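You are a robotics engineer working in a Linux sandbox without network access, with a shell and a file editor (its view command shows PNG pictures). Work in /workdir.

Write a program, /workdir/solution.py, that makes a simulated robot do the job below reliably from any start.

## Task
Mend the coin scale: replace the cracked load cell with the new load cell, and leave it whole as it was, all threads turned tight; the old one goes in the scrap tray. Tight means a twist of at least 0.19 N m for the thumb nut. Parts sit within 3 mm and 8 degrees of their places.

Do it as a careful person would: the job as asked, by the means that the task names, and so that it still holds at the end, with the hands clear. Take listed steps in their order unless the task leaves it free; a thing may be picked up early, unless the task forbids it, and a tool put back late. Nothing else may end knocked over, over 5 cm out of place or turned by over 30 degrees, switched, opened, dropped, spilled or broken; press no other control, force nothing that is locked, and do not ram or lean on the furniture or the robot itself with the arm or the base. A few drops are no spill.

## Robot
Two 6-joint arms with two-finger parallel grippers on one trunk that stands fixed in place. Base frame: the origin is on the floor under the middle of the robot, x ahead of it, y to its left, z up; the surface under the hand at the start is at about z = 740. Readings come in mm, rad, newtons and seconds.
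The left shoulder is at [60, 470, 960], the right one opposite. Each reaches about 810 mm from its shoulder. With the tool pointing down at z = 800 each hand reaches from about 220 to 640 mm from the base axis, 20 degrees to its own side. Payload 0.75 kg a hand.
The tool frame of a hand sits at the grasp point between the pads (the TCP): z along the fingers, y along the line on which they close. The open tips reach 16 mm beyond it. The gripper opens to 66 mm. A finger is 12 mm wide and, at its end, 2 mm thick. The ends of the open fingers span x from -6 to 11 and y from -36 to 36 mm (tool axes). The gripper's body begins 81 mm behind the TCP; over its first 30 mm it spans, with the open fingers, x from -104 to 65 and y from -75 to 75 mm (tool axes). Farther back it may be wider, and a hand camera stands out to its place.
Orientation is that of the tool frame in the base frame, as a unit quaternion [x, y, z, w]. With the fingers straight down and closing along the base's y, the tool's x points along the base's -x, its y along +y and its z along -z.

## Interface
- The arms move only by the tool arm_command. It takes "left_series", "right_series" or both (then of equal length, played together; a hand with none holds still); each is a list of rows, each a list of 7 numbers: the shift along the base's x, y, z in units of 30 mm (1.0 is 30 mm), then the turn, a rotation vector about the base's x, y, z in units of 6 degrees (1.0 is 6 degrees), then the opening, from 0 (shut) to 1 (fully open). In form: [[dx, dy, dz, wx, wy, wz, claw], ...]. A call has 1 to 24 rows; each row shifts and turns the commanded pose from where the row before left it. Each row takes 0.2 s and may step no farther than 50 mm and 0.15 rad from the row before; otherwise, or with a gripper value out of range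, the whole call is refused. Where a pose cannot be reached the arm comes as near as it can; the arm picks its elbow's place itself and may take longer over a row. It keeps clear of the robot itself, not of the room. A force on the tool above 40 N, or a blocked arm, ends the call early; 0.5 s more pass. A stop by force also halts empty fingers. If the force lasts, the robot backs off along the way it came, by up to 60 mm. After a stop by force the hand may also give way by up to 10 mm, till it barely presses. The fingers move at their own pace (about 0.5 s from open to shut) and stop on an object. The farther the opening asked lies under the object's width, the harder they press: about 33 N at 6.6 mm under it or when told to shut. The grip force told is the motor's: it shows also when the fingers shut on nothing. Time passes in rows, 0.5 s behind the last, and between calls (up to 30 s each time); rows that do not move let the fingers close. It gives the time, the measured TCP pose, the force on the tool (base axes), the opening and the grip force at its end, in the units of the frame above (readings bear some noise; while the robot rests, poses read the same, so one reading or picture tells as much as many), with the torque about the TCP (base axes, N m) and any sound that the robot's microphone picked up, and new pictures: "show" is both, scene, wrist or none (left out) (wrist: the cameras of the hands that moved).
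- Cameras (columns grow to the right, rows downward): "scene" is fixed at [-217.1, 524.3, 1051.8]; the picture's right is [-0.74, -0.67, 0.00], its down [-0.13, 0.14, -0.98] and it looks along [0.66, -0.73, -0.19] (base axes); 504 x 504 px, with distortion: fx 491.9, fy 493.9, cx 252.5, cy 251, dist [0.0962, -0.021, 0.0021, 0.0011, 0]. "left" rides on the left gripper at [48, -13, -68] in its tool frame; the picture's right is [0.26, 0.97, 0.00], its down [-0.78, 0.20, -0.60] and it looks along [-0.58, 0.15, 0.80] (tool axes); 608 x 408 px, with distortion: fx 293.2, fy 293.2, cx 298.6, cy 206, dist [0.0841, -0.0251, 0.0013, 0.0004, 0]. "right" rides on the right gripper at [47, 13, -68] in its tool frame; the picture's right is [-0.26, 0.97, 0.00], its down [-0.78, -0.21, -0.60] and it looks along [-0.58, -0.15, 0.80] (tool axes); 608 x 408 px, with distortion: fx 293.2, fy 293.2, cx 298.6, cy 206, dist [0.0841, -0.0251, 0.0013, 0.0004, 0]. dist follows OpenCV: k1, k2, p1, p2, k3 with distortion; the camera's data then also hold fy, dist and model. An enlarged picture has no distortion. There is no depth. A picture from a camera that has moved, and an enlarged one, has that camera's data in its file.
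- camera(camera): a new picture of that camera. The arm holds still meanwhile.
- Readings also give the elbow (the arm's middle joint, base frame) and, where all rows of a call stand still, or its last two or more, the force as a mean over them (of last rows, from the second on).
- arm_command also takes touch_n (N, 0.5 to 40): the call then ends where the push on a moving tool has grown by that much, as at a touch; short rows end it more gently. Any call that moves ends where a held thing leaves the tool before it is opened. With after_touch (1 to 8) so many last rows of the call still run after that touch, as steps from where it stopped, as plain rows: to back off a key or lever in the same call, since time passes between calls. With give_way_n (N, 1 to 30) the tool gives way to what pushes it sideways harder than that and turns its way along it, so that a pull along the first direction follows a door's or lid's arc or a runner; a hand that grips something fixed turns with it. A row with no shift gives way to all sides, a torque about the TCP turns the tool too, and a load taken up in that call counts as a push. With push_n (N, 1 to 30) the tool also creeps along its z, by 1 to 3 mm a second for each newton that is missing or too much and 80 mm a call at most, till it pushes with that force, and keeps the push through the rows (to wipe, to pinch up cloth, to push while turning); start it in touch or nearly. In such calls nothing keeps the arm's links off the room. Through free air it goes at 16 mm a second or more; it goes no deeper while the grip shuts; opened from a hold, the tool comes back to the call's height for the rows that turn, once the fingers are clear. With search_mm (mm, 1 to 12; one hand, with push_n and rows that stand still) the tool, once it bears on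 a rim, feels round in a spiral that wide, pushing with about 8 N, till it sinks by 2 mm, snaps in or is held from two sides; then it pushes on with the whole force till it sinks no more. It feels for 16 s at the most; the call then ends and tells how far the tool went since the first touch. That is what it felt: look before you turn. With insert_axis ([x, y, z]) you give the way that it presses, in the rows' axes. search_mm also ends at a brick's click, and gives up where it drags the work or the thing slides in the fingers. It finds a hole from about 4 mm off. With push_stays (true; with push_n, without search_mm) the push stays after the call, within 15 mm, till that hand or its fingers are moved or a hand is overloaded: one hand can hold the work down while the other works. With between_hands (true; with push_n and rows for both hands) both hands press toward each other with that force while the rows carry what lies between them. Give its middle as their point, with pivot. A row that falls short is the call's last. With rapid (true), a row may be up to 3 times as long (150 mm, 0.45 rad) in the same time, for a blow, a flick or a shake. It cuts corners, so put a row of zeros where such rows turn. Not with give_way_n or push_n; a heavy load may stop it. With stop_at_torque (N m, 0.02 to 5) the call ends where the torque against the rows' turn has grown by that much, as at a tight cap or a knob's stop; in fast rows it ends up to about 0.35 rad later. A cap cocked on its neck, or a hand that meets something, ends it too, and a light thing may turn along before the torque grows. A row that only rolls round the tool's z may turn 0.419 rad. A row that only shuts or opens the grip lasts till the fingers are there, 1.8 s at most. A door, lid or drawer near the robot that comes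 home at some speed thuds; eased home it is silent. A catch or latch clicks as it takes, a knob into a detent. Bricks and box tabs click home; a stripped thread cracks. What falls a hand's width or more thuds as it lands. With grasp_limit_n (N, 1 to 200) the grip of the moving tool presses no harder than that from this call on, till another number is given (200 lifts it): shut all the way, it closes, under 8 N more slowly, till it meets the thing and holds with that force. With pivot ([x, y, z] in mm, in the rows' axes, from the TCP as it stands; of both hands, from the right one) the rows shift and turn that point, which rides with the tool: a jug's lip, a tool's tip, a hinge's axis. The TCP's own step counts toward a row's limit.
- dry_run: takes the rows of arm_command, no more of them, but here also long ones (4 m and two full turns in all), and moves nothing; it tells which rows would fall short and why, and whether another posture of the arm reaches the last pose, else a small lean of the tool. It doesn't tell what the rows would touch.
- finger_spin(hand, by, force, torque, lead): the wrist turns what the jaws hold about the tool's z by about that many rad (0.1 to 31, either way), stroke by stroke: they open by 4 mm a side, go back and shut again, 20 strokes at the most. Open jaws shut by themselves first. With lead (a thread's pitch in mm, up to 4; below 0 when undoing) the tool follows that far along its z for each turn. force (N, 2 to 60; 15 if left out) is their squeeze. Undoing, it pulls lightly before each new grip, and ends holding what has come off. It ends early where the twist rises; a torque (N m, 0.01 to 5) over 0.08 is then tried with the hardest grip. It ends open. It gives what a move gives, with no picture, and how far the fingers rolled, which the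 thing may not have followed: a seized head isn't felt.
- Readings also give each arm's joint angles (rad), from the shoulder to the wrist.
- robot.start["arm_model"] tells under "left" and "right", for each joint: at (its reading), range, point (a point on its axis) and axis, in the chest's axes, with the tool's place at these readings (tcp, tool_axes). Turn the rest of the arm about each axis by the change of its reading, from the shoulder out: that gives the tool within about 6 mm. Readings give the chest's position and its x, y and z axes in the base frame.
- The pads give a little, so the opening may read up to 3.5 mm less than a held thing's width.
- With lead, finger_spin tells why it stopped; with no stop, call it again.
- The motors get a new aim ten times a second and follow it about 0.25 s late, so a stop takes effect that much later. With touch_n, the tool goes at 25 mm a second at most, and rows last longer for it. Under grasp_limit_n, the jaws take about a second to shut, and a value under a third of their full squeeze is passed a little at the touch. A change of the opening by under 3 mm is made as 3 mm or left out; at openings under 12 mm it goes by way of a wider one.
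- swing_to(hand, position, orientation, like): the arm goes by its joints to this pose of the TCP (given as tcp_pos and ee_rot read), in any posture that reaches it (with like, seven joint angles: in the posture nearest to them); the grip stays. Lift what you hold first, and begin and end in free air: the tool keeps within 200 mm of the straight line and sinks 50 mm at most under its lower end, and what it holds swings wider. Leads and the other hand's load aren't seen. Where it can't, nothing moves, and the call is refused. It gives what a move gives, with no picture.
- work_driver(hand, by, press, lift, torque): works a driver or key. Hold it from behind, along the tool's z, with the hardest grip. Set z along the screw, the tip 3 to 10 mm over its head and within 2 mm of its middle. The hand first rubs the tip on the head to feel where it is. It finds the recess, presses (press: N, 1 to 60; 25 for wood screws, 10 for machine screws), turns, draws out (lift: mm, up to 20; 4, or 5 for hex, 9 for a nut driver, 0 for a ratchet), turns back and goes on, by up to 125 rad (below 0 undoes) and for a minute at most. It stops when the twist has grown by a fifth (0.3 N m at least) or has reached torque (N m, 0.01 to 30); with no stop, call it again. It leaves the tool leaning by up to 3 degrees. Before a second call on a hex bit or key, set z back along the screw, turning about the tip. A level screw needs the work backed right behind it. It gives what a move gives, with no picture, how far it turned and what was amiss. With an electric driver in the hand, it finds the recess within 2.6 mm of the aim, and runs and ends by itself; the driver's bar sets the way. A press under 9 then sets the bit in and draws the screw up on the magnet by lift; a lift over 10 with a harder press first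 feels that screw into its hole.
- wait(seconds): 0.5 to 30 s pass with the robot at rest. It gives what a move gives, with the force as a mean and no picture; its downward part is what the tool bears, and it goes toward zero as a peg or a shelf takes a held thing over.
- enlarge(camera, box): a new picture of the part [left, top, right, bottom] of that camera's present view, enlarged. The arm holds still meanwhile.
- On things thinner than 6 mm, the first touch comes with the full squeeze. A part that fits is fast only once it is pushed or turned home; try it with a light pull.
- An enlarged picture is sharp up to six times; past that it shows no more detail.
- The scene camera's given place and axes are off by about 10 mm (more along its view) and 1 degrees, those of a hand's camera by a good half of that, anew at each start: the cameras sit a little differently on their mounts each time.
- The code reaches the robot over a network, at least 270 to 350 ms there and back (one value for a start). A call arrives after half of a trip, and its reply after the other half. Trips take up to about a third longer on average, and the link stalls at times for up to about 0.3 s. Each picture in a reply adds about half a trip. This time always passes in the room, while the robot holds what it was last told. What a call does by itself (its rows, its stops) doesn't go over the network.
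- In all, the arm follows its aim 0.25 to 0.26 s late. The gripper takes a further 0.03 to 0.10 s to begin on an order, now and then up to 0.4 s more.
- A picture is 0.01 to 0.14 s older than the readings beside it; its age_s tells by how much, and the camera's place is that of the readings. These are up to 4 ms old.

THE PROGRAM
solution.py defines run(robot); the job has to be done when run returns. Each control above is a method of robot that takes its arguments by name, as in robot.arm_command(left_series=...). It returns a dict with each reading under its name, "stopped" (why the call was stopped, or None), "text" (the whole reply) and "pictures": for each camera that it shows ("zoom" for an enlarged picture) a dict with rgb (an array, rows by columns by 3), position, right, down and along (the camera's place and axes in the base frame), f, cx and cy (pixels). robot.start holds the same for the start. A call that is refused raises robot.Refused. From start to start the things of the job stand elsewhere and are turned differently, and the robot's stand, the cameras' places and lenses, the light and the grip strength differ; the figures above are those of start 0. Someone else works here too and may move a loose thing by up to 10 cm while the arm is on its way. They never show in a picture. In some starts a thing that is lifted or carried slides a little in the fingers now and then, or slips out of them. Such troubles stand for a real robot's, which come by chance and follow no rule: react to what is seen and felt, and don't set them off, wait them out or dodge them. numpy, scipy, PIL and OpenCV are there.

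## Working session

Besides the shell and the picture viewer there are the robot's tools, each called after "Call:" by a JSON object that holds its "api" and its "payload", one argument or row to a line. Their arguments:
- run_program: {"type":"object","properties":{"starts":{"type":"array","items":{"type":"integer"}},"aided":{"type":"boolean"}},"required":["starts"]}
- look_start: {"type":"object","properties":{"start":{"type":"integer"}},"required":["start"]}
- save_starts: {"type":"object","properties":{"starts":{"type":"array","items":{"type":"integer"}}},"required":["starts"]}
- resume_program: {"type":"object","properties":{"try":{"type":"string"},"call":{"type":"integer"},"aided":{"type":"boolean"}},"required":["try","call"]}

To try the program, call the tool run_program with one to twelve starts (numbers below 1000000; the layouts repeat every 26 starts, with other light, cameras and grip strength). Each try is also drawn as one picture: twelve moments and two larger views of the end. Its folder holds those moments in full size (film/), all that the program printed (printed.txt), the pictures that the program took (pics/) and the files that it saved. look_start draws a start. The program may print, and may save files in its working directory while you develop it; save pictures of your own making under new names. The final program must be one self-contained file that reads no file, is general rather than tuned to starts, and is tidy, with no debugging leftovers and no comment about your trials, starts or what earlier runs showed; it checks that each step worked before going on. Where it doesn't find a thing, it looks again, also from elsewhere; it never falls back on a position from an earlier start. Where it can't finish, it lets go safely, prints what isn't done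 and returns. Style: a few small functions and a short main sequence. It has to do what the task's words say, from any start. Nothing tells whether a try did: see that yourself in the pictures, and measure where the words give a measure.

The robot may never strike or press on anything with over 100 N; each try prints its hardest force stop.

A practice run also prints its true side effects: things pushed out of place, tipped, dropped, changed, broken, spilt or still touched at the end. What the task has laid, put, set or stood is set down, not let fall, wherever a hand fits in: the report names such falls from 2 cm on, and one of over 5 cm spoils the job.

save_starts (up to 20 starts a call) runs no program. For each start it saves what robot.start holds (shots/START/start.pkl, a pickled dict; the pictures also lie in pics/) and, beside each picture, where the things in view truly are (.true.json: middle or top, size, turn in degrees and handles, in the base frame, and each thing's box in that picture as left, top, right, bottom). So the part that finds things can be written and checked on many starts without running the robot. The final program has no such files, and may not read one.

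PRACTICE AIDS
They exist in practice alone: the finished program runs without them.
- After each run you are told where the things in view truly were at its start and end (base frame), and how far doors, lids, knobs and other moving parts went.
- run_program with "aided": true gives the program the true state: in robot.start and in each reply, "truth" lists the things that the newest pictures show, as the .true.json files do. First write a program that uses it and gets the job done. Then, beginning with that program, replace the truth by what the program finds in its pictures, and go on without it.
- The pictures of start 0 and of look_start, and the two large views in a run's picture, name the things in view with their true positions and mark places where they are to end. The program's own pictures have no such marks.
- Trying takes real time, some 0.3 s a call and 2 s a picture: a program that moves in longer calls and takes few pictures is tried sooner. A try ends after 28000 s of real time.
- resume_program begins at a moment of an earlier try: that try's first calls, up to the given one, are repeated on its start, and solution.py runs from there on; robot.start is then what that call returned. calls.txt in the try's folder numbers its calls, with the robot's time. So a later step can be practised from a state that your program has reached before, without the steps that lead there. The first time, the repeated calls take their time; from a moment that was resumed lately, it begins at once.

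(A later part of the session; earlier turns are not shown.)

```bash
cd /workdir; cat src/60*.py
```

```text
# ---------------------------------------------------------------- planning a grip and a way

LEANS, STEEP = (0, 8, -8, 16, -16, 24, -24, 30, -30), (35, -35, 40, -40, 45, -45, 50, -50, 55, -55)


def obstacles(bench, but=()):
    return [(BASE, SAME)] + [(t.shape, t.pose) for t in bench.lying(but)]


def clashes(bench, arm, T, width, but=()):
    """Whether the hand at this pose would touch the board, a thing, the robot's stand or what stands behind."""
    near = [(shape, P) for shape, P in obstacles(bench, but) if norm(gap(P, T)[:2]) < 260]
    for part, margin in ((fingers(min(width, 66)), 1.5), (PALM, 6)):
        points = carry(T, part.points)
        x, _, z = carry(inv(arm.base), points).T
        if points[:, 2].min() < 0 or BEHIND.holds(points, 0) or ((x < 200) & (z < 850)).any():
            return True
        for shape, P in near:
            if shape.holds(carry(inv(P), points), margin) or part.holds(carry(inv(T) @ P, shape.points), margin):
                return True
    return False


def grip_on(thing, yaw, y, lean, rest=SAME):
    """The tool's pose in the thing's axes, when that lies in one of its rests."""
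    T, spot = upright(0, 0, 0, yaw, lean), carry(rest @ thing.middle, (0, y, 0))
    low = thing.low if tilt_of(rest) < 45 else max(1.5, spot[2] - 6)
    return inv(rest) @ at(*(spot - carry(T, (0, 0, 12)))[:2], low - carry(T, FINGER[:2])[:, 2].min()) @ T


def grips_on(thing, start, leans):
    """The (cost, grip) that suit a thing as it lies at start."""
    rest = max(thing.resting(UPRIGHT + TOPPLED + ON_END), key=lambda T: T[2, :3] @ start[2, :3])
    for lean, (cost, yaw, y), turn in product(leans, thing.holds, (0, 90) if abs(rest[2, 1]) > 0.5 else (0,)):
        grip = grip_on(thing, yaw + turn, y, lean, rest)
        if thing.face(grip[:3, 1]) @ grip[:3, 1] > 0.99:
            T = start @ grip
            yield cost + (180 - tilt_of(T)) / 10 + 5 * abs(T[2, 1]), grip


def grip_cost(bench, arm, thing, grip, place):
    """What it costs to hold the thing at a place, and above it; inf where the arm cannot."""
    T = place @ grip
    if T[2, 2] > -0.55 or abs(T[2, 1]) > 0.6:
        return np.inf
    strain = arm.strain(raised(T, min(45, max(20, 88 - place[2, 3]))))
    return strain if strain < np.inf and not clashes(bench, arm, T, thing.across(grip) + 14, [thing]) else np.inf


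def best_place(bench, arm, thing, grip, places, limit=np.inf):
    """The cheapest (cost, pose) of the places, given alike, for this grip; its cost has to stay under limit."""
    best = np.inf, None
    for extra, place in sorted(places, key=lambda p: p[0]):
        if extra >= min(limit, best[0]):
            break
        best = min(best, (extra + grip_cost(bench, arm, thing, grip, place), place), key=lambda p: p[0])
    return best


def plan(bench, thing, start, places, leans=LEANS):
    """The best (cost, arm, grip, place) to take a thing from start to one of the places."""
    best, least = (np.inf, None, None, None), min((cost for cost, _ in places), default=np.inf)
    for (cost, grip), arm in product(grips_on(thing, start, leans), bench.arms):
        if cost + least < best[0]:
            cost += grip_cost(bench, arm, thing, grip, start)
        if cost + least < best[0]:
            extra, place = best_place(bench, arm, thing, grip, places, best[0] - cost)
            best = min(best, (cost + extra, arm, grip, place), key=lambda p: p[0])
    return best


def free_places(bench, thing, yaws, turns=UPRIGHT):
    """The poses on the board, after these turns, that leave room for the thing and the fingers."""
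    free, places = bench.free.astype(np.uint8), []
    for shape, P in obstacles(bench, [thing]):
        cv2.fillConvexPoly(free, cv2.convexHull(bench.cells(carry(P, shape.points))[:, ::-1].copy()), 0)
    for T in (at(yaw=yaw) @ rest for yaw, rest in product(yaws, thing.resting(turns))):
        half = np.abs(carry(T, thing.shape.points)[:, :2]).max(0)
        size = 2 * ((half + np.where(half < 29, 20, 10)) // 4).astype(int) + 1
        room = cv2.erode(free, np.ones(size, np.uint8), borderType=cv2.BORDER_CONSTANT, borderValue=0) > 0
        places += [at(*point) @ T for point in bench.CELLS[::2, ::2][room[::2, ::2]]]
    return places


def off_middle(bench, place):
    """How far a place is from the stretch before the scale where the hands pass things on; 1 at its rim."""
    x, y, _ = place[:3, 3] - (-135, bench.arms[0].base[1, 3], 0)
    return max(abs(x) / 70, abs(y) / 160)


def parking(bench, thing, yaws, turns=UPRIGHT):
    """Free places with their cost: best close by, and out of the way."""
    return [(norm(place[:2, 3]) / 200 + 4 * (off_middle(bench, place) < 1), place)
            for place in free_places(bench, thing, yaws, turns)]


def halfway(bench, thing, turns):
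    """A few free places in the stretch where the hands pass things on."""
    return [place for yaw, turn in product(range(0, 360, 30), turns) for place in sorted(
        free_places(bench, thing, [yaw], [turn]), key=lambda T: off_middle(bench, T))[:160:20 * len(turns)]]


def route(bench, thing, places):
    """A plan for the whole way, else for a part after which another grip goes on; and whether it is whole.

    A toppled thing is stood on its end, and from there laid down upright."""
    cost, *whole = plan(bench, thing, thing.pose, places)
    if cost < 7:
        return *whole, True
    for turns, leans in ((UPRIGHT, LEANS), (ON_END, STEEP), (ON_END, LEANS), (TOPPLED, STEEP)):
        places = [(plan(bench, thing, place, places, leans)[0], place) for place in halfway(bench, thing, turns)]
        detour, *part = plan(bench, thing, thing.pose, places, LEANS + STEEP)
        if min(cost, detour) < np.inf:
            return (*whole, True) if cost < detour + 2 else (*part, False)
    raise Trouble(f'neither hand can move the {thing.name}')


def lowest(bench, arm, T):
    """The height of the lowest point of the hand and its load, at the tool pose T."""
    return carry(T, np.vstack([FINGER[:2], PALM.points] + [carry(t.pose, t.shape.points) for t in bench.load(arm)]))[:, 2].min()


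def check_grip(arm, thing):
    if abs(arm.width - thing.width + 0.6) > 2.5:
        thing.lose('is not in the fingers')


def go(bench, arm, *goals, **options):
    """A move that has to run to its end, with the load still in the hand."""
    stop = arm.move(*goals, **options)
    for thing in bench.load(arm):
        check_grip(arm, thing)
    if stop:
        raise Trouble(f'the {arm.name} hand was stopped on its way')


def travel(bench, arm, goal):
    """Go up, across and down to a pose, clear of all that lies along the way."""
    for other in bench.arms:
        if other is not arm:
            rest(other)
    start = arm.now
    if norm(gap(start, goal)[:2]) < 15 and norm(gap(start, goal)[3:]) < 10:
        return go(bench, arm, goal)
    points = np.vstack([carry(P, shape.points) for shape, P in obstacles(bench)])
    apart = norm(points[:, None, :2] - np.linspace(start[:2, 3], goal[:2, 3], 20), axis=2).min(1)
    span = 150 if min(tilt_of(start), tilt_of(goal)) < 146 else 90 if bench.load(arm) else 50
    ceiling = max(38, (points[:, 2] - 0.5 * (apart - span).clip(0)).max()) + 12
    stops = [raised(T, max(0, ceiling - lowest(bench, arm, T))) for T in (start, goal)]
    dip = ceiling - min(lowest(bench, arm, arm.placed(q)) for q in arm.line(*stops))
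    stops = [raised(T, dip * (dip > 3)) for T in stops]
    go(bench, arm, *[T for T in stops if min(norm(gap(T, start)), norm(gap(T, goal))) > 1], goal)


# ---------------------------------------------------------------- taking and setting down

def above(thing, T, clearance):
    """The tool's pose T, drawn up along the pads till the fingertips are that far above the thing."""
    up, P = UP - T[2, 1] * T[:3, 1], thing.pose @ thing.middle
    rise = P[2, 3] + np.abs(P[2, :3]) @ thing.size / 2 + clearance - carry(T, FINGER[:2])[:, 2].min()
    return pose(up * rise / up[2]) @ T


def reach_for(bench, arm, thing, grip, spot):
    """Bring the open fingers round a thing, which spot finds anew in each picture."""
    thing.width = thing.across(grip)
    arm.opening = min(66, thing.width + 14)
    travel(bench, arm, above(thing, thing.pose @ grip, 16))
    for clearance in (5, None):
        spot(bench.look(arm))
        goal = above(thing, thing.pose @ grip, clearance) if clearance else thing.pose @ grip
        go(bench, arm, goal, pace=12)
        arm.trim(goal, 1.5 if clearance else 1.2, 3 if clearance else 1.5)


def check_hold(bench, arm, thing):
    """See how the thing sits in the fingers now; gives the picture."""
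    check_grip(arm, thing)
    photo = bench.look(arm)
    if not bench.spot(arm, photo, thing, thing.squared(), HELD, 12):
        bench.spot(arm, photo, thing, thing.squared(), SLID, 50)
    return photo


def lift(bench, arm, thing):
    """Draw the gripped thing straight up, off whatever it sits on."""
    check_grip(arm, thing)
    thing.pose, thing.holder, thing.seated = inv(arm.now) @ thing.pose, arm, False
    thing.pose = thing.squared()
    go(bench, arm, raised(arm.now, thing.depth + 12), pace=6, free=False)
    check_hold(bench, arm, thing)


def take(bench, arm, thing, grip):
    reach_for(bench, arm, thing, grip, lambda photo: thing.seated or bench.spot_lying(arm, photo, thing))
    arm.open(0)
    lift(bench, arm, thing)


def release(bench, arm, thing):
    """Let go and back off; gives a picture from there."""
    check_grip(arm, thing)
    thing.pose, thing.holder = arm.now @ thing.pose, None
    arm.move(above(thing, arm.now, 14), pace=15, opening=thing.width + 12)
    return bench.look(arm)


def hover(bench, arm, thing, place, height):
    travel(bench, arm, raised(place, height) @ inv(thing.pose))
    return check_hold(bench, arm, thing)


def lower(bench, arm, thing, place):
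    arm.move(raised(place, 8) @ inv(thing.pose), raised(place, -2.5) @ inv(thing.pose), pace=12, free=False)
    bench.spot_lying(arm, release(bench, arm, thing), thing)


def set_down(bench, arm, thing, place):
    hover(bench, arm, thing, place, 42)
    if bench.free[tuple(bench.cells(carry(place, thing.shape.points)).T)].mean() < 0.8:
        raise Trouble(f'the place for the {thing.name} is taken')
    lower(bench, arm, thing, place)


def park(bench, arm, thing, yaws=(0, 180, 90, -90)):
    """Set a held thing down on a free place, upright where the grip allows."""
    for turns in (UPRIGHT, ON_END, TOPPLED):
        place = best_place(bench, arm, thing, inv(thing.pose), parking(bench, thing, yaws, turns))[1]
        if place is not None:
            return set_down(bench, arm, thing, place)
    raise Trouble(f'there is no room for the {thing.name}')


def lay_in_tray(bench, arm, thing, place):
    within = inv(levelled(bench.tray.pose)) @ place
    bench.spot_lying(arm, hover(bench, arm, thing, place, 42), bench.tray)
    place = levelled(bench.tray.pose) @ within
    go(bench, arm, raised(place, 42) @ inv(thing.pose))
    lower(bench, arm, thing, place)


def bring(bench, thing, places, put=set_down):
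    """Take a thing to the best of the places, in several goes where one grip does not do."""
    for _ in range(5):
        arm, grip, place, whole = route(bench, thing, places)
        take(bench, arm, thing, grip)
        if whole:
            return put(bench, arm, thing, place)
        set_down(bench, arm, thing, place)
    raise Trouble(f'the {thing.name} did not get to its place')


# ---------------------------------------------------------------- looking for a lost thing

def look_round(bench, x, y, height, count):
    """Pictures of a spot on the board from several sides, by the arm that gets round it best."""
    poses = [at(x, y, 0, yaw) @ upright(-0.4 * height, 0, height, 0, -10) for yaw in range(0, 360, 30)]
    arm, poses = max(((arm, [T for T in poses if arm.strain(T) < 3 and not clashes(bench, arm, T, 66)])
                      for arm in bench.arms), key=lambda choice: len(choice[1]))
    sights = []
    for T in poses[::max(1, -(-len(poses) // count))]:
        arm.opening = 66
        travel(bench, arm, T)
        sights.append(bench.sight(arm))
    return sights


def search(bench, thing):
    """Look for a lost thing round the place where it was, then all over the board, and again from close by."""
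    turns = UPRIGHT if thing is bench.tray else UPRIGHT + TOPPLED + ON_END
    for x, y in [thing.pose[:2, 3], *product((-130, 0), (0, 140, -140, 280, -280))]:
        sights = look_round(bench, x, y, 150, 3)
        if discover(thing, sights, turns):
            x, y, z = carry(thing.pose, thing.middle[:3, 3])
            if discover(thing, look_round(bench, x, y, max(z + 75, thing.size[1]), 3) or sights, turns):
                thing.lost = False
                return
    raise Trouble(f'the {thing.name} is nowhere to be seen')


# ---------------------------------------------------------------- fitting a thing on its pins, studs or peg

def height_over(bench, arm, thing, seat):
    check_hold(bench, arm, thing)
    return gap(seat, arm.now @ thing.pose)[2]


def align(bench, arm, thing, seat):
    """Bring a held thing just above the start of its way down onto its seat."""
    go(bench, arm, raised(seat, thing.depth + 4) @ inv(thing.pose), pace=6)
    for _ in range(4):
        check_hold(bench, arm, thing)
        if arm.trim(raised(seat, thing.depth + 4) @ inv(thing.pose), 0.6):
            return


def engage(bench, arm, thing, seat):
    """Press the thing lightly on, and rub it round where it does not drop in; tells whether it has."""
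    start = arm.now
    down = height_over(bench, arm, thing, seat) - thing.depth + 5
    arm.press(raised(start, -down * t) for t in (0.3, 0.6, 0.8, 1))
    for radius in (2, 4):
        if height_over(bench, arm, thing, seat) < thing.depth - 1.7:
            return True
        spiral = [at(r * np.cos(a), r * np.sin(a), -down) @ start
                  for r, a in zip(np.r_[np.linspace(radius / 2, radius, 15), 0], np.arange(16) * 0.85)]
        arm.press(spiral)
    return height_over(bench, arm, thing, seat) < thing.depth - 1.7


def push_home(bench, arm, thing, seat):
    """Slide the thing the rest of its way down; tells whether it got there."""
    for _ in range(2):
        arm.move(raised(arm.now, -gap(seat, arm.now @ thing.pose)[2] - 3), pace=4, free=False)
        if height_over(bench, arm, thing, seat) < 1:
            return True
    return False


def insert(bench, arm, thing, seat):
    hover(bench, arm, thing, seat, thing.depth + 14)
    for _ in range(4):
        align(bench, arm, thing, seat)
        if engage(bench, arm, thing, seat) and (thing.shape is NUT or push_home(bench, arm, thing, seat)):
            return
        bench.jolt(0.5)
        go(bench, arm, raised(arm.now, thing.depth + 12 - gap(seat, arm.now @ thing.pose)[2]), pace=6, free=False)
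        check_hold(bench, arm, thing)
    raise Trouble(f'the {thing.name} did not go onto its seat')


def sits(thing):
    return norm(gap(thing.seat, thing.pose) / [2.5, 2.5, 2, 4, 4, 4]) < 1


def seat_on(bench, arm, thing, seat):
    insert(bench, arm, thing, seat)
    if not bench.spot(arm, release(bench, arm, thing), thing, seat, SEATED) or not sits(thing):
        thing.lose('does not sit right')
```

```bash
cd /workdir; cat src/70*.py src/80*.py; cat dev/log.py
```

```text
# ---------------------------------------------------------------- turning the nuts

SNUG, TIGHT = 0.15, 0.3


class Spinner:
    """Turns a nut on its stud, stroke by stroke, with the arm and the lean that allow the longest strokes."""

    def __init__(self, bench, nut):
        self.bench, self.nut, self.yaw, best = bench, nut, None, -np.inf
        for lean, arm in product((0, 8, 14, 20, 26), bench.arms):
            grip = grip_on(nut, 0, 0, lean)
            if best < 330 - 3 * lean:
                fine = ''.join('01'[int(grip_cost(bench, arm, nut, grip, nut.seat @ at(yaw=yaw)) < 2.5)]
                               for yaw in range(0, 360, 10)) * 2
                run = max(fine.split('0'), key=len)
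                span = min(10 * len(run) - 10, 320)
                if span >= 40 and span - 3 * lean > best:
                    best, self.arm, self.grip, self.span, self.lean = span - 3 * lean, arm, grip, span, lean
                    self.middle = 10 * fine.index(run) + 5 * len(run) - 5
        if best == -np.inf:
            raise Trouble('neither hand can turn the thumb nut')

    @property
    def height(self):
        return self.nut.pose[2, 3] - self.nut.seat[2, 3]

    def hand(self, yaw):
        return self.nut.seat @ at(0, 0, self.height, yaw) @ self.grip

    def swing(self, angle, step, down=0, **options):
        """Turn the hand about the stud, in steps of that many degrees; gives the reason for a stop."""
        arm, path = self.arm, [self.arm.q]
        off = gap(self.hand(self.yaw), arm.now)[2]
        for t in np.linspace(0, 1, int(abs(angle) / step) + 2)[1:]:
            goal = raised(self.hand(self.yaw + t * angle), off - down * min(1, 4 * t))
            path.append(arm.solve(goal, path[-1], WHOLE if self.lean else FINE))
        stop = arm.follow(path[1:], free=bool(options.get('opening')), **options)
        done = norm(np.array(path) - arm.q, axis=1).argmin() / (len(path) - 1)
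        self.yaw += done * angle
        self.yaw += yaw_of(arm.now @ inv(self.hand(self.yaw)))
        self.bench.jolt(0.4)
        return stop

    def spot(self, photo):
        """See how high the nut stands over its seat; tells whether it is on its stud."""
        if not self.bench.spot(self.arm, photo, self.nut, self.nut.pose, ON_STUD):
            return False
        self.nut.pose = raised(self.nut.seat, self.height)
        return True

    def measure(self, photo):
        if not self.spot(photo):
            self.nut.lose('is not on its stud')

    def regrip(self, start):
        """Bring the open fingers round the nut, at the yaw where a stroke starts."""
        if self.yaw is None:
            self.nut.pose, self.nut.seated = raised(self.nut.seat, self.height), False
            reach_for(self.bench, self.arm, self.nut, at(yaw=start) @ self.grip, self.measure)
        else:
            self.swing(start - self.yaw, 12 if self.lean else 24, opening=self.nut.width + 12)
            self.measure(self.bench.look(self.arm))
            self.arm.trim(self.hand(start), 1.3, 1.8)
        self.yaw = start

    def stroke(self, angle, step, down, torque):
        """Grip the nut and turn it clockwise; tells whether it stopped the hand with that torque."""
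        self.arm.open(0)
        check_grip(self.arm, self.nut)
        return 'torque' in (self.swing(-angle, step, down, stop_at_torque=torque) or '')

    def leave(self):
        self.arm.move(above(self.nut, self.arm.now, 10), pace=12, opening=self.nut.width + 12)
        self.measure(self.bench.look(self.arm))
        self.yaw = None

    def undo(self):
        """Turn the nut off its thread and lift it off the stud."""
        turns = self.height / PITCH
        for _ in range(4 + 3600 // self.span):
            self.regrip(self.middle - self.span / 2)
            if turns < THREAD - 0.5:
                turns = np.clip(turns, self.height / PITCH - 0.7, self.height / PITCH + 0.7)
            end = self.yaw + min(self.span, 360 * (THREAD + 0.6 - turns))
            turns += (end - self.yaw) / 360
            if self.height < 0.5:
                self.swing(30, 5, opening=0)
            self.swing(end - self.yaw, 9 if self.lean else 24, 1.5 * (turns > THREAD - 0.5),
                       opening=0 if self.arm.opening else None)
            check_grip(self.arm, self.nut)
            if turns > THREAD - 0.4 and (not self.spot(self.bench.look(self.arm)) or turns > THREAD + 0.5
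                                         or self.height > THREAD + 1.3):
                self.nut.pose = self.nut.pose @ at(yaw=self.yaw)
                return lift(self.bench, self.arm, self.nut)
        raise Trouble('the thumb nut did not come undone')

    def put_on(self):
        """Fetch the nut, set it on its stud and start it on the thread with the same grip."""
        bench, arm, nut = self.bench, self.arm, self.nut
        start = self.middle + self.span / 2
        places = [(abs(turn) / 200, at(*nut.pose[:3, 3], start - turn)) for turn in range(-40, 320, 20)]
        place = best_place(bench, arm, nut, self.grip, places)[1]
        if place is None or tilt_of(nut.pose) > 10:
            place = best_place(bench, arm, nut, self.grip, parking(bench, nut, [self.middle]))[1]
            bring(bench, nut, [(0, place)] if place is not None else [])
            return self.put_on()
        nut.pose = place
        take(bench, arm, nut, self.grip)
        insert(bench, arm, nut, nut.seat @ at(0, 0, THREAD, start))
        nut.pose, nut.holder, self.yaw = raised(nut.seat, THREAD), None, start
        self.swing(-self.span, 8, 3)

    def run_down(self):
        """Turn the nut down till it is just short of the plate, which one nut alone would tip."""
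        for _ in range(4 + 3600 // self.span):
            self.regrip(self.middle + self.span / 2)
            left = 360 * (self.height - 0.25) / PITCH
            if left < 70 or self.stroke(min(left, self.span), 9 if self.lean or left < 540 else 24,
                                        2.5 if self.height > THREAD - 1 else 1, TIGHT) and left < 540:
                return self.leave()
        raise Trouble('the thumb nut did not run down its thread')

    def tighten(self, torque):
        """Turn the nut till it stops the hand with that torque; gives how far it went."""
        angle = min(self.span, 110)
        for turned in range(0, 900, angle):
            self.regrip(self.middle + angle / 2)
            if self.stroke(angle, 5, 0.5, torque):
                turned += self.middle + angle / 2 - self.yaw
                self.leave()
                return turned
        raise Trouble('the thumb nut did not get tight')
# ---------------------------------------------------------------- the steps of the job

def on_stud(nut):
    return norm(gap(nut.seat, nut.pose)[:2]) < 3 and nut.pose[2, 3] < STUD_TOP and tilt_of(nut.pose) < 15


def put_aside(bench, thing):
    bring(bench, thing, parking(bench, thing, [yaw_of(thing.seat)]))


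def unscrew(bench, nut):
    if not on_stud(nut):
        return put_aside(bench, nut)
    spinner = Spinner(bench, nut)
    spinner.undo()
    park(bench, spinner.arm, nut, spinner.middle + np.array([0, -60, 60]))


def in_tray(bench, cell):
    x, y, z = np.abs(carry(inv(levelled(bench.tray.pose)) @ cell.pose, CELL.corners[0])).max(0)
    return x < 50 and y < 95 and z < 42


def scrap(bench, cell):
    if not in_tray(bench, cell):
        bring(bench, cell, [(0, levelled(bench.tray.pose) @ IN_TRAY @ at(yaw=yaw) @ rest)
                            for yaw, rest in product((0, 180), cell.resting(UPRIGHT + TOPPLED))], lay_in_tray)
    if not in_tray(bench, cell):
        raise Trouble(f'the {cell.name} does not lie in the tray')


def refit(bench, thing, on=None, offset=SAME):
    """Fit a thing on its seat, which may lie on another thing."""
    thing.seat = on.pose @ offset if on else thing.seat
    if not sits(thing):
        bring(bench, thing, [(0, thing.seat)], seat_on)
    thing.seated = True


def screw_on(bench, nut):
    spinner = Spinner(bench, nut)
    if not on_stud(nut):
        spinner.put_on()
    spinner.run_down()


def tighten(bench, *nuts):
    """Tighten the nuts in turn, till one stays put after the other's turn."""
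    spinners = [Spinner(bench, nut) for nut in nuts]
    spinners[0].tighten(SNUG)
    for count in range(1, 7):
        if spinners[count % 2].tighten(TIGHT) < 15 and count > 1:
            break
    if count == 6 or any(abs(spinner.height) > 1.5 for spinner in spinners):
        raise Trouble('the thumb nuts do not sit tight on the plate')
    for nut in nuts:
        nut.seated = True


def lift_off(arm):
    """Open the fingers a little and draw them up."""
    arm.move(raised(arm.now, 30), pace=15, opening=arm.width + 10)


def attempt(bench, step, *things):
    """Do a step; after a trouble, empty the hands, find what is lost and do it again."""
    for count in range(8):
        try:
            for arm in bench.arms if count else ():
                for thing in bench.load(arm):
                    park(bench, arm, thing)
                if arm.now[2, 3] < 130:
                    lift_off(arm)
            for thing in bench.things:
                if thing.lost:
                    search(bench, thing)
            return step(bench, *things)
        except Trouble as trouble:
            print(f'Trouble: {trouble}.')
    raise Trouble('a step keeps failing')


def withdraw(bench):
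    """Set down whatever is still held, and take the hands clear."""
    for arm in bench.arms:
        if bench.load(arm):
            arm.move(raised(arm.now, -lowest(bench, arm, arm.now)), pace=5, touch_n=8)
            lift_off(arm)
        rest(arm)


def run(robot):
    bench = Bench(robot)
    near, far = bench.nuts
    steps = [('take off the scoop', put_aside, bench.scoop), ('take off the carrier', put_aside, bench.carrier),
             ('undo one nut', unscrew, near), ('undo the other nut', unscrew, far),
             ('take off the plate', put_aside, bench.plate), ('scrap the cracked cell', scrap, bench.old),
             ('fit the new cell', refit, bench.new), ('fit the plate', refit, bench.plate),
             ('screw on one nut', screw_on, far), ('screw on the other nut', screw_on, near),
             ('tighten the nuts', tighten, near, far), ('fit the carrier', refit, bench.carrier, bench.new, ON_CELL),
             ('fit the scoop', refit, bench.scoop, bench.carrier, ON_CARRIER)]
    try:
        survey(bench)
        while steps:
            attempt(bench, *steps[0][1:])
            del steps[0]
    except (Trouble, robot.Refused) as trouble:
        print(f'Stopped: {trouble}. Not done:', ', '.join(step[0] for step in steps))
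    withdraw(bench)
# ================================================================ development only
import pickle,time,os,traceback,base64,zlib
np.set_printoptions(suppress=True,precision=2,linewidth=220)
_f=open('log.txt','w');LOG=[];CALL=[0,0.0];TRUTH={}
def say(*a): print('[%d %.0fs]'%tuple(CALL),*a,file=_f,flush=True)
class Spy:
    def __init__(s,r): s._r=r;s.start=r.start;s.Refused=r.Refused
    def __getattr__(s,n):
        f=getattr(s._r,n)
        def g(**kw):
            CALL[0]+=1;r=f(**kw);CALL[1]=r.get('clock',CALL[1])
            t=r.get('truth')
            if t: TRUTH['t']=t if isinstance(t,list) else t['things']
            if n in('camera','enlarge'): LOG.append(dict(kind='shot',call=CALL[0]))
            if n not in('arm_command','camera','wait','enlarge') or r.get('stopped') or 'sound' in r.get('text',''): say(n,{k:v for k,v in kw.items() if 'series' not in k},'->',' | '.join(l for l in r['text'].split('\n') if not l.startswith(('left_','right_','chest','clock'))))
            return r
        return g
def truth(name):
    return [t for t in TRUTH.get('t',[]) if t['name']==name]
def s6(T): return np.r_[T[:3,3],turn_of(at(yaw=-yaw_of(T))@T)[:2],yaw_of(T)]
def wrap(cls,name,after):
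    f=getattr(cls,name) if cls else globals()[name]
    def g(*a,**k):
        r=f(*a,**k);after(r,*a,**k);return r
    if cls: setattr(cls,name,g)
    else: globals()[name]=g
FIT=[None]
def _photo(r,arm): r.call=CALL[0];r.hand=arm.name;r.width=round(arm.width)
wrap(Arm,'photo',_photo)
def _find(r,photo,shape,guess,blockers,spread,reach=0):
    FIT[0]=r;LOG.append(dict(kind='fit',call=photo.call,hand=photo.hand,T=r[0],guess=guess,share=r[1],px=photo.outline(shape,r[0],blockers)[1].astype(np.float32),px0=photo.outline(shape,guess,blockers)[1].astype(np.float32),spread=spread,reach=reach))
wrap(None,'find',_find)
_learn=Arm.learn
def learn(arm,seen,noise):
    m=gap(arm.now,seen);ok=_learn(arm,seen,noise);say('  scale',arm.name,'share %.2f'%FIT[0][1],'miss',m,'sd',np.sqrt(np.diag(noise)),'' if ok else 'REFUSED');return ok
Arm.learn=learn
def _sight(r,bench,arm,photo,start=None):
    if not r: say('  scale not seen, share %.2f'%FIT[0][1],len(LOG[-1]['px']))
    LOG.append(dict(kind='look',call=photo.call,hand=arm.name,view=arm.view,mount=arm.mount,q=arm.q,width=arm.width,things=[(t.name,t.pose,t.holder and t.holder.name,t.seated) for t in bench.things],truth=TRUTH.get('t')))
wrap(Bench,'sight_scale',_sight)
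def _spot(r,bench,arm,photo,thing,*a,**k):
    L=LOG[-1];say('  spot',thing.name,'held' if thing.holder else '',r,'share %.2f'%FIT[0][1],'n',len(L['px']),'moved',six(inv(L['guess'])@L['T']),'at',s6(arm.now@thing.pose if thing.holder else thing.pose))
wrap(Bench,'spot',_spot)
def _disc(r,thing,sights,turns):
    say('  discover',thing.name,r,s6(thing.pose),'up',thing.pose[2,:3],'truth',[(t['centre'],t['yaw']) for t in truth(thing.name)])
    LOG.append(dict(kind='disc',call=CALL[0],name=thing.name,pose=thing.pose,found=r,sights=[(p.call,p.hand,[(NAMES.get(id(s),p.width),T,m) for s,T,m in b],v) for p,b,v in sights]))
    for p,b,v in sights if r else (): LOG.append(dict(kind='fit',call=p.call,hand=p.hand,T=v@thing.pose,guess=v@thing.pose,share=evidence(thing,thing.pose,(p,b,v)),px=p.outline(thing.shape,v@thing.pose,b)[1]))
NAMES={id(globals()[k]):k for k in 'BASE CELL PLATE NUT CARRIER SCOOP TRAY'.split()}
wrap(None,'discover',_disc)
def _hunt(r,photo,view,shape,anchor,pixels,blockers,spread,rests=None):
    say('  hunt',len(pixels),[round(f[1],2) for f in r])
wrap(None,'hunt',_hunt)
def _follow(r,arm,path,free=True,**o):
    if not len(path): return
    LOG.append(dict(kind='move',call=CALL[0],hand=arm.name,aim=arm.aim,q=arm.q,goal=path[-1],lag=arm.lag,sag=arm.sag,free=free,stop=r,J=arm.forward(arm.q)[1],T=arm.forward(arm.q)[0],width=arm.width,F=arm.force,M=arm.moment,n=len(path),opts=o))
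    g=arm.placed(path[-1]);say('move',arm.name,len(path),'to',g[:3,3],'err',gap(g,arm.now),'off',((arm.aim-arm.q)*1000).round(),'F',arm.force,'M',arm.moment,'w',arm.width,o or '',r or '')
wrap(Arm,'follow',_follow)
def _open(r,arm,width,**o): say('open',arm.name,width,'->',arm.width,arm.reply[arm.name+'_grasp_force'],'F',arm.force,'M',arm.moment,'at',arm.now[:3,3])
wrap(Arm,'open',_open)
def snapshot(bench,tag):
    S=dict(arms=[{k:v for k,v in a.__dict__.items() if k not in('robot','reply')} for a in bench.arms],free=bench.free,things=[{k:(v and v.name if k=='holder' else v) for k,v in t.__dict__.items() if k in('pose','seated','holder','lost','seat','width')} for t in bench.things],call=CALL[0])
    LOG.append(dict(kind='snap',tag=tag,call=CALL[0],state=S));say('=== snapshot',tag)
def restore(bench,blob):
    S=pickle.loads(zlib.decompress(base64.b64decode(blob)))
    for a,d in zip(bench.arms,S['arms']):
        a.__dict__.update(d)
        if 'short' not in d: a.lag=np.sign(a.lag);a.sag=np.zeros(6)
    bench.free=S['free'];CALL[0]=S['call']
    for t,d in zip(bench.things,S['things']):
        t.__dict__.update(d);t.lost=d.get('lost',t.pose is None);t.holder=t.holder and [a for a in bench.arms if a.name==t.holder][0]
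def harness(main):
    def run(robot):
        t=time.process_time()
        try: main(Spy(robot))
        except Exception: say(traceback.format_exc());print(traceback.format_exc()[-600:])
        finally: say('cpu',time.process_time()-t);pickle.dump(LOG,open('log.pkl','wb'))
    return run
def _route(r,bench,thing,places):
    say('ROUTE',thing.name,r[0].name,'tilts %d %d'%(180-tilt_of(thing.pose@r[1]),180-tilt_of(r[2]@r[1])),'up',thing.pose[2,:3].round(1),r[2][2,:3].round(1),'grip at',r[1][:3,3],'x',r[1][:3,0],'from',s6(thing.pose),'to',s6(r[2]),'whole' if r[3] else 'half')
wrap(None,'route',_route)
def _spin(r,s,bench,nut): say('SPINNER',s.arm.name,'lean',s.lean,'span',s.span,'middle',s.middle)
wrap(Spinner,'__init__',_spin)
def _meas(r,s,photo): say('HEIGHT %.2f'%s.height,r,'yaw',s.yaw)
wrap(Spinner,'spot',_meas)
def _swing(r,s,angle,step,down=0,**o): say('SWING %.0f step %d down %.1f -> yaw %.1f'%(angle,step,down,s.yaw),'off',gap(s.hand(s.yaw),s.arm.now))
wrap(Spinner,'swing',_swing)
def _ho(r,bench,arm,thing,seat): say('OVER',thing.name,'depth',thing.depth,gap(seat,arm.now@thing.pose))
wrap(None,'height_over',_ho)
def _tight(r,s,torque): say('TIGHT',s.nut.seat[0,3],torque,'turned %.0f'%r,'height %.2f'%s.height)
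wrap(Spinner,'tighten',_tight)
_init=Trouble.__init__
def _tr(s,*a): say('TROUBLE',*a,[f.name for f in traceback.extract_stack()[-8:-1] if f.name!='g']);_init(s,*a)
Trouble.__init__=_tr
BENCH=[None];STEP=[0];SKIP=[0];BLOB=globals().get('BLOB')
_attempt,_survey=attempt,survey
def attempt(bench,step,*things):
    STEP[0]+=1
    if STEP[0]<=SKIP[0]: return
    _attempt(bench,step,*things);snapshot(bench,'s%d'%STEP[0]);say('DONE',STEP[0],step.__name__,things[0].name)
def survey(bench):
    if BLOB:
        restore(bench,BLOB);SKIP[0]=int(TAG[1:])
        for a in bench.arms: a.read(a.robot.start)
    else: _survey(bench);snapshot(bench,'s0')
```

```bash
cd /workdir; cat tools/fake.py tools/fakes.sh tools/build.py tools/moves.py tools/show.py tools/runlib.py exp/e11.py exp/e12.py; ls runs tmp | head -100
```

```text
"""fake.py START... : runs solution.py against a kinematic stand-in with stubbed vision (logic check only)
EV=slipK (K-th lift), move ; REST=index into UPRIGHT+TOPPLED+ON_END"""
import sys,os,pickle,glob,json,types,numpy as np
os.makedirs('/workdir/tmp/fake',exist_ok=True);os.chdir('/workdir/tmp/fake')
exec(compile(open('/workdir/solution.py').read(),'solution.py','exec'))
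EV=os.environ.get('EV','');rng=np.random.default_rng(int(os.environ.get('SEED',0)));ALL=UPRIGHT+TOPPLED+ON_END
class Refused(Exception): pass
def flat(t,P):
    old=t.pose;t.pose=P;M=P@t.middle;M=nudged(M,np.r_[0,0,0,t.slant(2)]);t.pose=old
    h=t.size[2]/2 if abs(M[2,2])>0.9 else t.size[0]/2 if t.shape is NUT else np.abs(M[2,:3])@t.size/2
    return M@inv(t.middle),M[2,3]-h
class Fake:
    Refused=Refused
    def __init__(s,n):
        s.start=pickle.load(open(f'/workdir/shots/{n}/start.pkl','rb'));s.r={k:v for k,v in s.start.items() if k!='pictures'};T={}
        for f in glob.glob(f'/workdir/shots/{n}/pics/*.true.json'):
            for t in json.load(open(f))['things']: T[t['name']]=t
        s.o=np.r_[T['coin scale base']['centre'][:2],749];s.b=Bench(s);t=T['new load cell']
        s.b.new.pose=at(*(np.array(t['centre'])-s.o)[:2],0,t['yaw']+90);s.b.tray.pose=at(-115,-250);s.b.new.lost=s.b.tray.lost=False;s.b.free[2:-4,2:-2]=True
        s.turns={};s.cmd={};s.lifts=0
        for a in s.b.arms: a.base=at(*-s.o);s.cmd[a.name]=a.forward(a.aim)[0];a.w=66
        for t in s.b.nuts: t.turns=0;t.on=True
    def floor(s,t,P):
        if norm(gap(t.seat,P)[:2])<5: return t.seat[2,3]+(0 if t not in s.b.nuts else min(t.turns,6))
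        return 4 if norm(gap(s.b.tray.pose,P@t.middle)[:2])<40 else 0
    def somewhere(s,t,xy,rest):
        for k in range(999):
            P=at(*(xy+rng.normal(0,15+k/3,2)),0,rng.uniform(0,360))@t.resting([rest])[0];pts=carry(P,t.shape.points)
            if pts[:,0].min()>-185 and pts[:,0].max()<90 and not any(sh.holds(carry(inv(Q),pts),float(os.environ.get('GAP',12))) for sh,Q in obstacles(s.b,[t])): return P
    def arm_command(s,stop_at_torque=None,rapid=False,touch_n=None,**kw):
        stop=None
        for a in s.b.arms:
            rows=kw.get(a.name+'_series')
            if rows is None: continue
            assert 1<=len(rows)<=24
            for r in rows:
                r=np.array(r);k=3 if rapid else 1;s.r['clock']+=0.2
                assert norm(r[:3])*30<=50*k and norm(r[3:6])*6<=8.594*k and 0<=r[6]<=1,r
                s.cmd[a.name]=nudged(s.cmd[a.name],np.r_[r[:3]*30,r[3:6]*6]);aim=a.inverse(s.cmd[a.name],a.q);lev=a.forward(aim)[1][2]
                c=aim-DROOP*lev+rng.normal(0,0.001,6);band=PLAY+DRAG*abs(lev);before=a.now;a.q=np.clip(a.q,c-band,c+band)
                if (a.q<a.limits[:,0]).any() or (a.q>a.limits[:,1]).any(): print('LIMIT',a.name,a.q,s.r['clock']);sys.exit()
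                want=r[6]*66;held=s.b.load(a)
                if held and want>held[0].width:
                    t=held[0];t.holder=None;P,low=flat(t,a.now@t.pose);f=s.floor(t,P)
                    if low-f>3: print('FALL',t.name,low-f)
                    t.pose=raised(P,f-low);held=[]
                    if t in s.b.nuts and f>50: t.pose[:2,3]=t.seat[:2,3]
                if not held and want<a.w:
                    for t in sorted(s.b.things[:-1],key=lambda t:-t.size[0]):
                        G=inv(t.pose)@a.now;p=carry(G,[(0,0,12)]);w=t.across(G)
                        if not t.holder and want<w<a.w and t.shape.holds(p,1): t.pose,t.holder,t.width=inv(G),a,w;t.pose=t.squared();held=[t];t.z0=a.now[2,3];t.up=False;break
                a.w=held[0].width-0.6 if held else want
                for t in held:
                    P=a.now@t.pose
                    if t in s.b.nuts and norm(gap(t.seat,P)[:2])<5 and P[2,3]<67.5:
                        d=yaw_of(a.now@inv(before))/360;t.turns=min(6.0,t.turns+d)
                        if d<0 and stop_at_torque and t.turns<-stop_at_torque/3: stop='torque';t.turns-=d
                    f=s.floor(t,P);low=flat(t,P)[1]
                    if low<f or (t in s.b.nuts and t.turns<5.9): a.q=a.solve(raised(a.now,f-low))
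                    if not t.up and a.now[2,3]>t.z0+14:
                        t.up=True;s.lifts+=1
                        if f'slip{s.lifts},' in EV+',':
                            P=a.now@t.pose;t.holder=None;t.pose=s.somewhere(t,P[:2,3],ALL[int(os.environ.get('REST',0))]);a.w=0;stop='slipped';print('SLIP',t.name,t.pose[:2,3].round())
                if not held and carry(a.now,PALM.points)[:,2].min()<-2: print('PALM',s.r['clock'])
                if stop: break
            T=a.forward(a.q)[0];s.r[a.name+'_tcp_pos']=T[:3,3];s.r[a.name+'_ee_rot']=Rotation.from_matrix(T[:3,:3]).as_quat()
            q=np.zeros(7);q[JOINTS]=a.q;s.r[a.name+'_joint angles']=q;s.r[a.name+'_gripper_width']=a.w
        s.r['clock']+=0.85
        if 'move' in EV and not hasattr(s,'moved') and s.lifts>=6 and any(norm(gap(a.now,s.b.new.pose)[:3])<150 for a in s.b.arms):
            s.moved=1;s.b.new.pose=s.somewhere(s.b.new,s.b.new.pose[:2,3]+rng.normal(0,50,2),ALL[0]);print('MOVED',s6(s.b.new.pose).round())
        return dict(s.r,stopped=stop,text='')
    def camera(s,camera): s.r['clock']+=0.9;return dict(s.r,pictures={camera:None},text='')
class Photo:
    def __init__(s,p): pass
def twin(t): return F.b.things[B[0].things.index(t)]
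def true(t): return t.holder.now@t.pose if t.holder else t.pose
def spot(b,arm,photo,t,guess,spread,reach=0):
    P=true(twin(t));P=inv(arm.now)@P if t.holder else P
    if t.shape is NUT: P=P@at(yaw=yaw_of(inv(P)@guess))
    ok=norm(gap(P,guess)[:3])<3+3*max(spread[:3]) and norm(gap(P,guess)[3:])<25
    if ok: t.pose=P
    say('  spot',t.name,ok);return ok
def discover(t,sights,turns):
    P=true(twin(t));ok=any(norm(gap(P,inv(v))[:2])<190 for _,_,v in sights)
    if ok: t.pose=P@at(yaw=np.degrees(np.arctan2(-P[2,0],P[2,1]))) if t.shape is NUT else P
    say('  discover',t.name,ok);return ok
B=[None]
def chart(b,arm,photo): b.free[2:-4,2:-2]=True
def calibrate_camera(arm): arm.mount=np.eye(4);return True
def find_scale(b,arm): B[0]=b;arm.base=at(*-F.o);return True
Bench.spot,Bench.chart,Bench.sight_scale=spot,chart,lambda *a:True
for n in map(int,sys.argv[1:]):
    rng=np.random.default_rng(n+100*int(os.environ.get('SEED',0)));_f=open(f'log_{n}.txt','w');F=Fake(n);t0=time.time();run(F)
    good=all(norm(gap(t.seat,true(t))[:3+3*(t.shape is not NUT)])<4 for t in F.b.things[1:-1]) and in_tray(F.b,F.b.old)
    print(n,'OK' if good else [(t.name.split()[-1],true(t)[:3,3].round(),round(yaw_of(true(t)))) for t in F.b.things],'%.0fs'%F.r['clock'],'calls',CALL[0],'cpu %.0f'%(time.time()-t0),[round(t.turns,2) for t in F.b.nuts],flush=True);CALL[0]=STEP[0]=0
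#!/bin/bash
cd /workdir; export OMP_NUM_THREADS=1 OPENBLAS_NUM_THREADS=1
printf '%s\n' "$@" | timeout 570 xargs -P2 -n1 python3 tools/fake.py 2>&1 | sed 's/array//g;s/np.float64//g;s/  */ /g' | grep -v '^$'
"""build.py [exp.py] [run tag]  -> solution.py; without arguments the final program"""
import sys,glob,pickle,zlib,base64
parts=[open(f).read().strip('\n') for f in sorted(glob.glob('/workdir/src/*.py'))]
if len(sys.argv)>1:
    parts.append(open('/workdir/dev/log.py').read())
    if len(sys.argv)>2:
        L=pickle.load(open(sorted(glob.glob(f'/workdir/runs/{sys.argv[2]}*'))[0]+'/log.pkl','rb'))
        e=[e for e in L if e['kind']=='snap' and e['tag']==sys.argv[3]][-1]
        parts.append('BLOB=%r'%base64.b64encode(zlib.compress(pickle.dumps(e['state']))));print('resume at call',e['call']);parts.insert(-2,parts.pop()+';TAG=%r'%sys.argv[3])
    parts.append(open(sys.argv[1]).read())
open('/workdir/solution.py','w').write('\n\n\n'.join(parts)+'\n')
compile(open('/workdir/solution.py').read(),'s','exec')
"""moves.py RUN a b : joint-level view of the moves"""
import sys,glob,pickle,numpy as np
np.set_printoptions(suppress=True,precision=1,linewidth=220,formatter={'float':lambda v:'%5.0f'%v})
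L=pickle.load(open(sorted(glob.glob(f'/workdir/runs/{sys.argv[1]}*'))[0]+'/log.pkl','rb'));prev=None
for e in L:
    if e['kind']=='move' and int(sys.argv[2])<=e['call']<=int(sys.argv[3]):
        print(e['call'],e['hand'][0],'n%-2d'%e['n'],'q',(e['q'][:5]*1000),'miss',(e['q']-e['goal'])[:5]*1000,'off',(e['aim']-e['q'])[:5]*1000,'sag',e['sag'][1:3]*1000,'lag',e['lag'][1:3],'dz%5.1f'%(e['J'][2]@(e['q']-e['goal'])),'Fz%5.1f'%e['F'][2],'w%.0f'%e['width'],'F' if e['free'] else '')
"""show.py run [calls...] : overlays of the fits"""
import sys,glob,pickle,cv2,numpy as np,os
d=sorted(glob.glob(f'/workdir/runs/{sys.argv[1]}*'))[0];L=pickle.load(open(d+'/log.pkl','rb'))
K=float(os.environ.get('K',1));N=int(os.environ.get('N',3));OFF=int(os.environ.get('OFF',0));RAW=os.environ.get('RAW')
shots=[e['call'] for e in L if e['kind']=='shot'];fs=sorted([f for f in glob.glob(d+'/pics/*.png') if not os.path.basename(f).startswith('000_')],key=lambda f:int(os.path.basename(f).split('_')[0]))
files=dict(zip(shots,fs[len(fs)-len(shots):]))
calls=[]
for a in sys.argv[2:]:
    if '-' in a: x,y=map(int,a.split('-'));calls+=[c for c in sorted(files) if x<=c<=y]
    else: calls.append(int(a))
ims=[]
for c in calls:
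    im=cv2.imread(files[c]);im=((im/255.)**0.8*255).astype(np.uint8);im=cv2.resize(im,None,fx=K,fy=K,interpolation=cv2.INTER_CUBIC);t=str(c)
    for i,e in enumerate([e for e in L if e['kind']=='fit' and e['call']==c]):
        t+=' %.2f'%e['share']
        if not RAW:
          for p in (e['px']+0.5)*K-0.5: cv2.circle(im,tuple(np.round(p*16).astype(int)),10,[(0,0,255),(255,0,255),(0,255,255),(255,255,0)][i%4],-1,cv2.LINE_AA,4)
    cv2.putText(im,t,(5,20),0,0.6,(0,0,0),4);cv2.putText(im,t,(5,20),0,0.6,(0,255,255),1)
    if os.environ.get('CROP'):
        x0,y0,x1,y1=[int(int(v)*K) for v in os.environ['CROP'].split(',')];im=np.ascontiguousarray(im[y0:y1,x0:x1]);cv2.putText(im,t,(5,20),0,0.6,(0,0,0),4);cv2.putText(im,t,(5,20),0,0.6,(0,255,255),1)
    ims.append(im)
H=max(i.shape[0] for i in ims);W=max(i.shape[1] for i in ims);ims=[cv2.copyMakeBorder(i,0,H-i.shape[0],0,W-i.shape[1],0) for i in ims]
while len(ims)%N: ims.append(ims[0]*0)
cv2.imwrite('/workdir/tmp/a.png',np.vstack([np.hstack(ims[i:i+N]) for i in range(0,len(ims),N)]))
exec(open('/workdir/tools/dev.py').read())
def loadrun(r):
    d=sorted(glob.glob(f'/workdir/runs/{r}*'))[0];L=pickle.load(open(d+'/log.pkl','rb'))
    shots=[e['call'] for e in L if e['kind']=='shot'];fs=sorted([f for f in glob.glob(d+'/pics/*.png') if not os.path.basename(f).startswith('000_')],key=lambda f:int(os.path.basename(f).split('_')[0]))
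    files=dict(zip(shots,fs[len(fs)-len(shots):]))
    looks={e['call']:e for e in L if e['kind']=='look'}
    return L,files,looks
def pic(files,c): return loadpic(files[c][:-4])
run=harness(run)
def main(robot):
    arm=Arm(robot,'left');R=[]
    def rec(tag):
        r=arm.reply;R.append((tag,np.array(r['left_joint angles'])[JOINTS],np.array(r['left_tcp_pos']),np.array(r['left_ee_rot']),arm.q.copy(),arm.aim.copy(),arm.lag.copy(),r['text'],arm.force))
    def raw(rows,tag,**k):
        arm.read(robot.arm_command(left_series=rows,**k));rec(tag)
    arm.move(upright(330,200,1000,-30));rec('a')
    arm.move(upright(440,80,930,-40));rec('b')
    for k in range(2):
        arm.move(upright(440+26*k,80-22*k,900,-40));rec('c')
        for i in range(20): raw([[0,0,0,0,0,0,0.8+0.2*(-1)**i]],'grip')
        for i in range(10): raw([[0,0,0,0,0,0.001*(-1)**i,0.6]],'tiny')
        for i in range(30): raw([[-0.2,0.2,0,0,0,0,0.6]]*2+[[0.2,-0.2,0,0,0,0,0.6]]*2,'inout')
    pickle.dump((R,{k:v for k,v in robot.start.items() if k!='pictures'}),open('rec.pkl','wb'))
run=harness(main)
runs:
002_start1
004_start0
005_start13
006_start13
007_start39
008_start39
009_start39
010_start39
011_start0
011_start3
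011_start6
012_start13
013_start13
014_start13
015_start13
016_start13
017_start13
018_start0
018_start13
018_start2
018_start6
019_start0
019_start1
019_start13
019_start14
019_start2
019_start22
019_start3
019_start6
020_start40
020_start41
020_start42
020_start43
020_start44
020_start45
020_start46
020_start47
020_start48
020_start49
020_start50
020_start51
021_start44
022_start44
023_start44

tmp:
a.png
a1.py
a2.py
a3.py
a4.py
a5.py
a6.py
b.png
ba1.pkl
ba2.pkl
bb.pkl
bb.py
c.png
cellposes.pkl
cellscene.pkl
dbg.py
ed.py
err_011_start0.pkl
err_011_start6.pkl
est.py
est2.py
f1.txt
f2.txt
f_left.png
f_right.png
fake
fake2
fake2.py
ff.py
fing.pkl
h1.py
j.py
j2.py
j3.py
lab.py
m.py
m1.py
m2.py
m3.py
m4.py
m5.py
m6.py
m7.py
o1
o2
p1.py
poses.pkl
s1.py
scene0.pkl
t.py
v.py
v1.py
```

```bash
cd /workdir; ls -ld --time-style=full-iso runs/01[89]* runs/02* | awk '{print $6,$7,$9}'; for d in runs/020*; do echo $d $(grep -c . $d/log.txt 2>/dev/null) $(tail -1 $d/log.txt 2>/dev/null | cut -c1-80); done; ls runs/020_start49; cat tmp/a5.py | head -60
```

```text
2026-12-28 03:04:16.817356758 runs/018_start0
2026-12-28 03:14:41.333379583 runs/018_start13
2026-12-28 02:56:06.885338851 runs/018_start2
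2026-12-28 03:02:05.713351966 runs/018_start6
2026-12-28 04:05:03.649490047 runs/019_start0
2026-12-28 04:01:01.025481179 runs/019_start1
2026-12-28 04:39:23.329565326 runs/019_start13
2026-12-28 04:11:59.249505237 runs/019_start14
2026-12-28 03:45:43.813447656 runs/019_start2
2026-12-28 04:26:37.965537353 runs/019_start22
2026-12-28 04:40:22.393567485 runs/019_start3
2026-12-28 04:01:53.057483081 runs/019_start6
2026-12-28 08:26:46.726063982 runs/020_start40
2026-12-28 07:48:26.213979900 runs/020_start41
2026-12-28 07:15:04.845906751 runs/020_start42
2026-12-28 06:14:52.885774737 runs/020_start43
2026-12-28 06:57:14.877867645 runs/020_start44
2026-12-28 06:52:15.597856706 runs/020_start45
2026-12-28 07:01:51.429877753 runs/020_start46
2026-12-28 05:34:38.661686499 runs/020_start47
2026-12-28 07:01:52.109877777 runs/020_start48
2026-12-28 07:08:44.861892863 runs/020_start49
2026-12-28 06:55:12.753863181 runs/020_start50
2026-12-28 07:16:31.721909927 runs/020_start51
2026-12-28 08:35:58.906084163 runs/021_start44
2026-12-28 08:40:17.058093598 runs/022_start44
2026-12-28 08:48:13.538111013 runs/023_start44
runs/020_start40 2274 [1401 2222s] cpu 224.495708699
runs/020_start41 1639 [1161 3129s] cpu 281.595676733
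runs/020_start42 1041 [620 1255s] cpu 825.250852745
runs/020_start43 303 [202 680s] cpu 619.9800750960001
runs/020_start44 820 [516 1510s] cpu 869.733191337
runs/020_start45 1017 [644 1699s] cpu 186.873113528
runs/020_start46 1037 [690 1918s] cpu 211.319777679
runs/020_start47 293 [166 362s] TROUBLE a step keeps failing ['_run_module_as_main', '_run_code', '<m
runs/020_start48 937 [543 1168s] cpu 706.9546622969999
runs/020_start49 1116 [674 1234s] cpu 101.54881009900001
runs/020_start50 1080 [687 1841s] cpu 243.321476311
runs/020_start51 1257 [854 2095s] cpu 194.90700433
calls.txt
film
film.png
log.pkl
log.txt
pics
printed.txt
solution.py
exec(open('/workdir/tools/dev.py').read())
np.set_printoptions(formatter={'float':lambda v:'%5.1f'%v})
R,S=pickle.load(open(sorted(glob.glob('/workdir/runs/*_start44/rec.pkl'))[-1],'rb'))
class Rb: start=S
arm=Arm(Rb,'left')
for tag,j,p,quat,q,aim,lag,text,F in R:
    told=pose(p,Rotation.from_quat(quat).as_rotvec(True))
    print('%-5s'%tag,' '.join('%5d'%round(v) for v in (j-aim)*1000),'cart',gap(arm.forward(aim)[0],told)*[1,1,1,10,10,10],'F',F)
```

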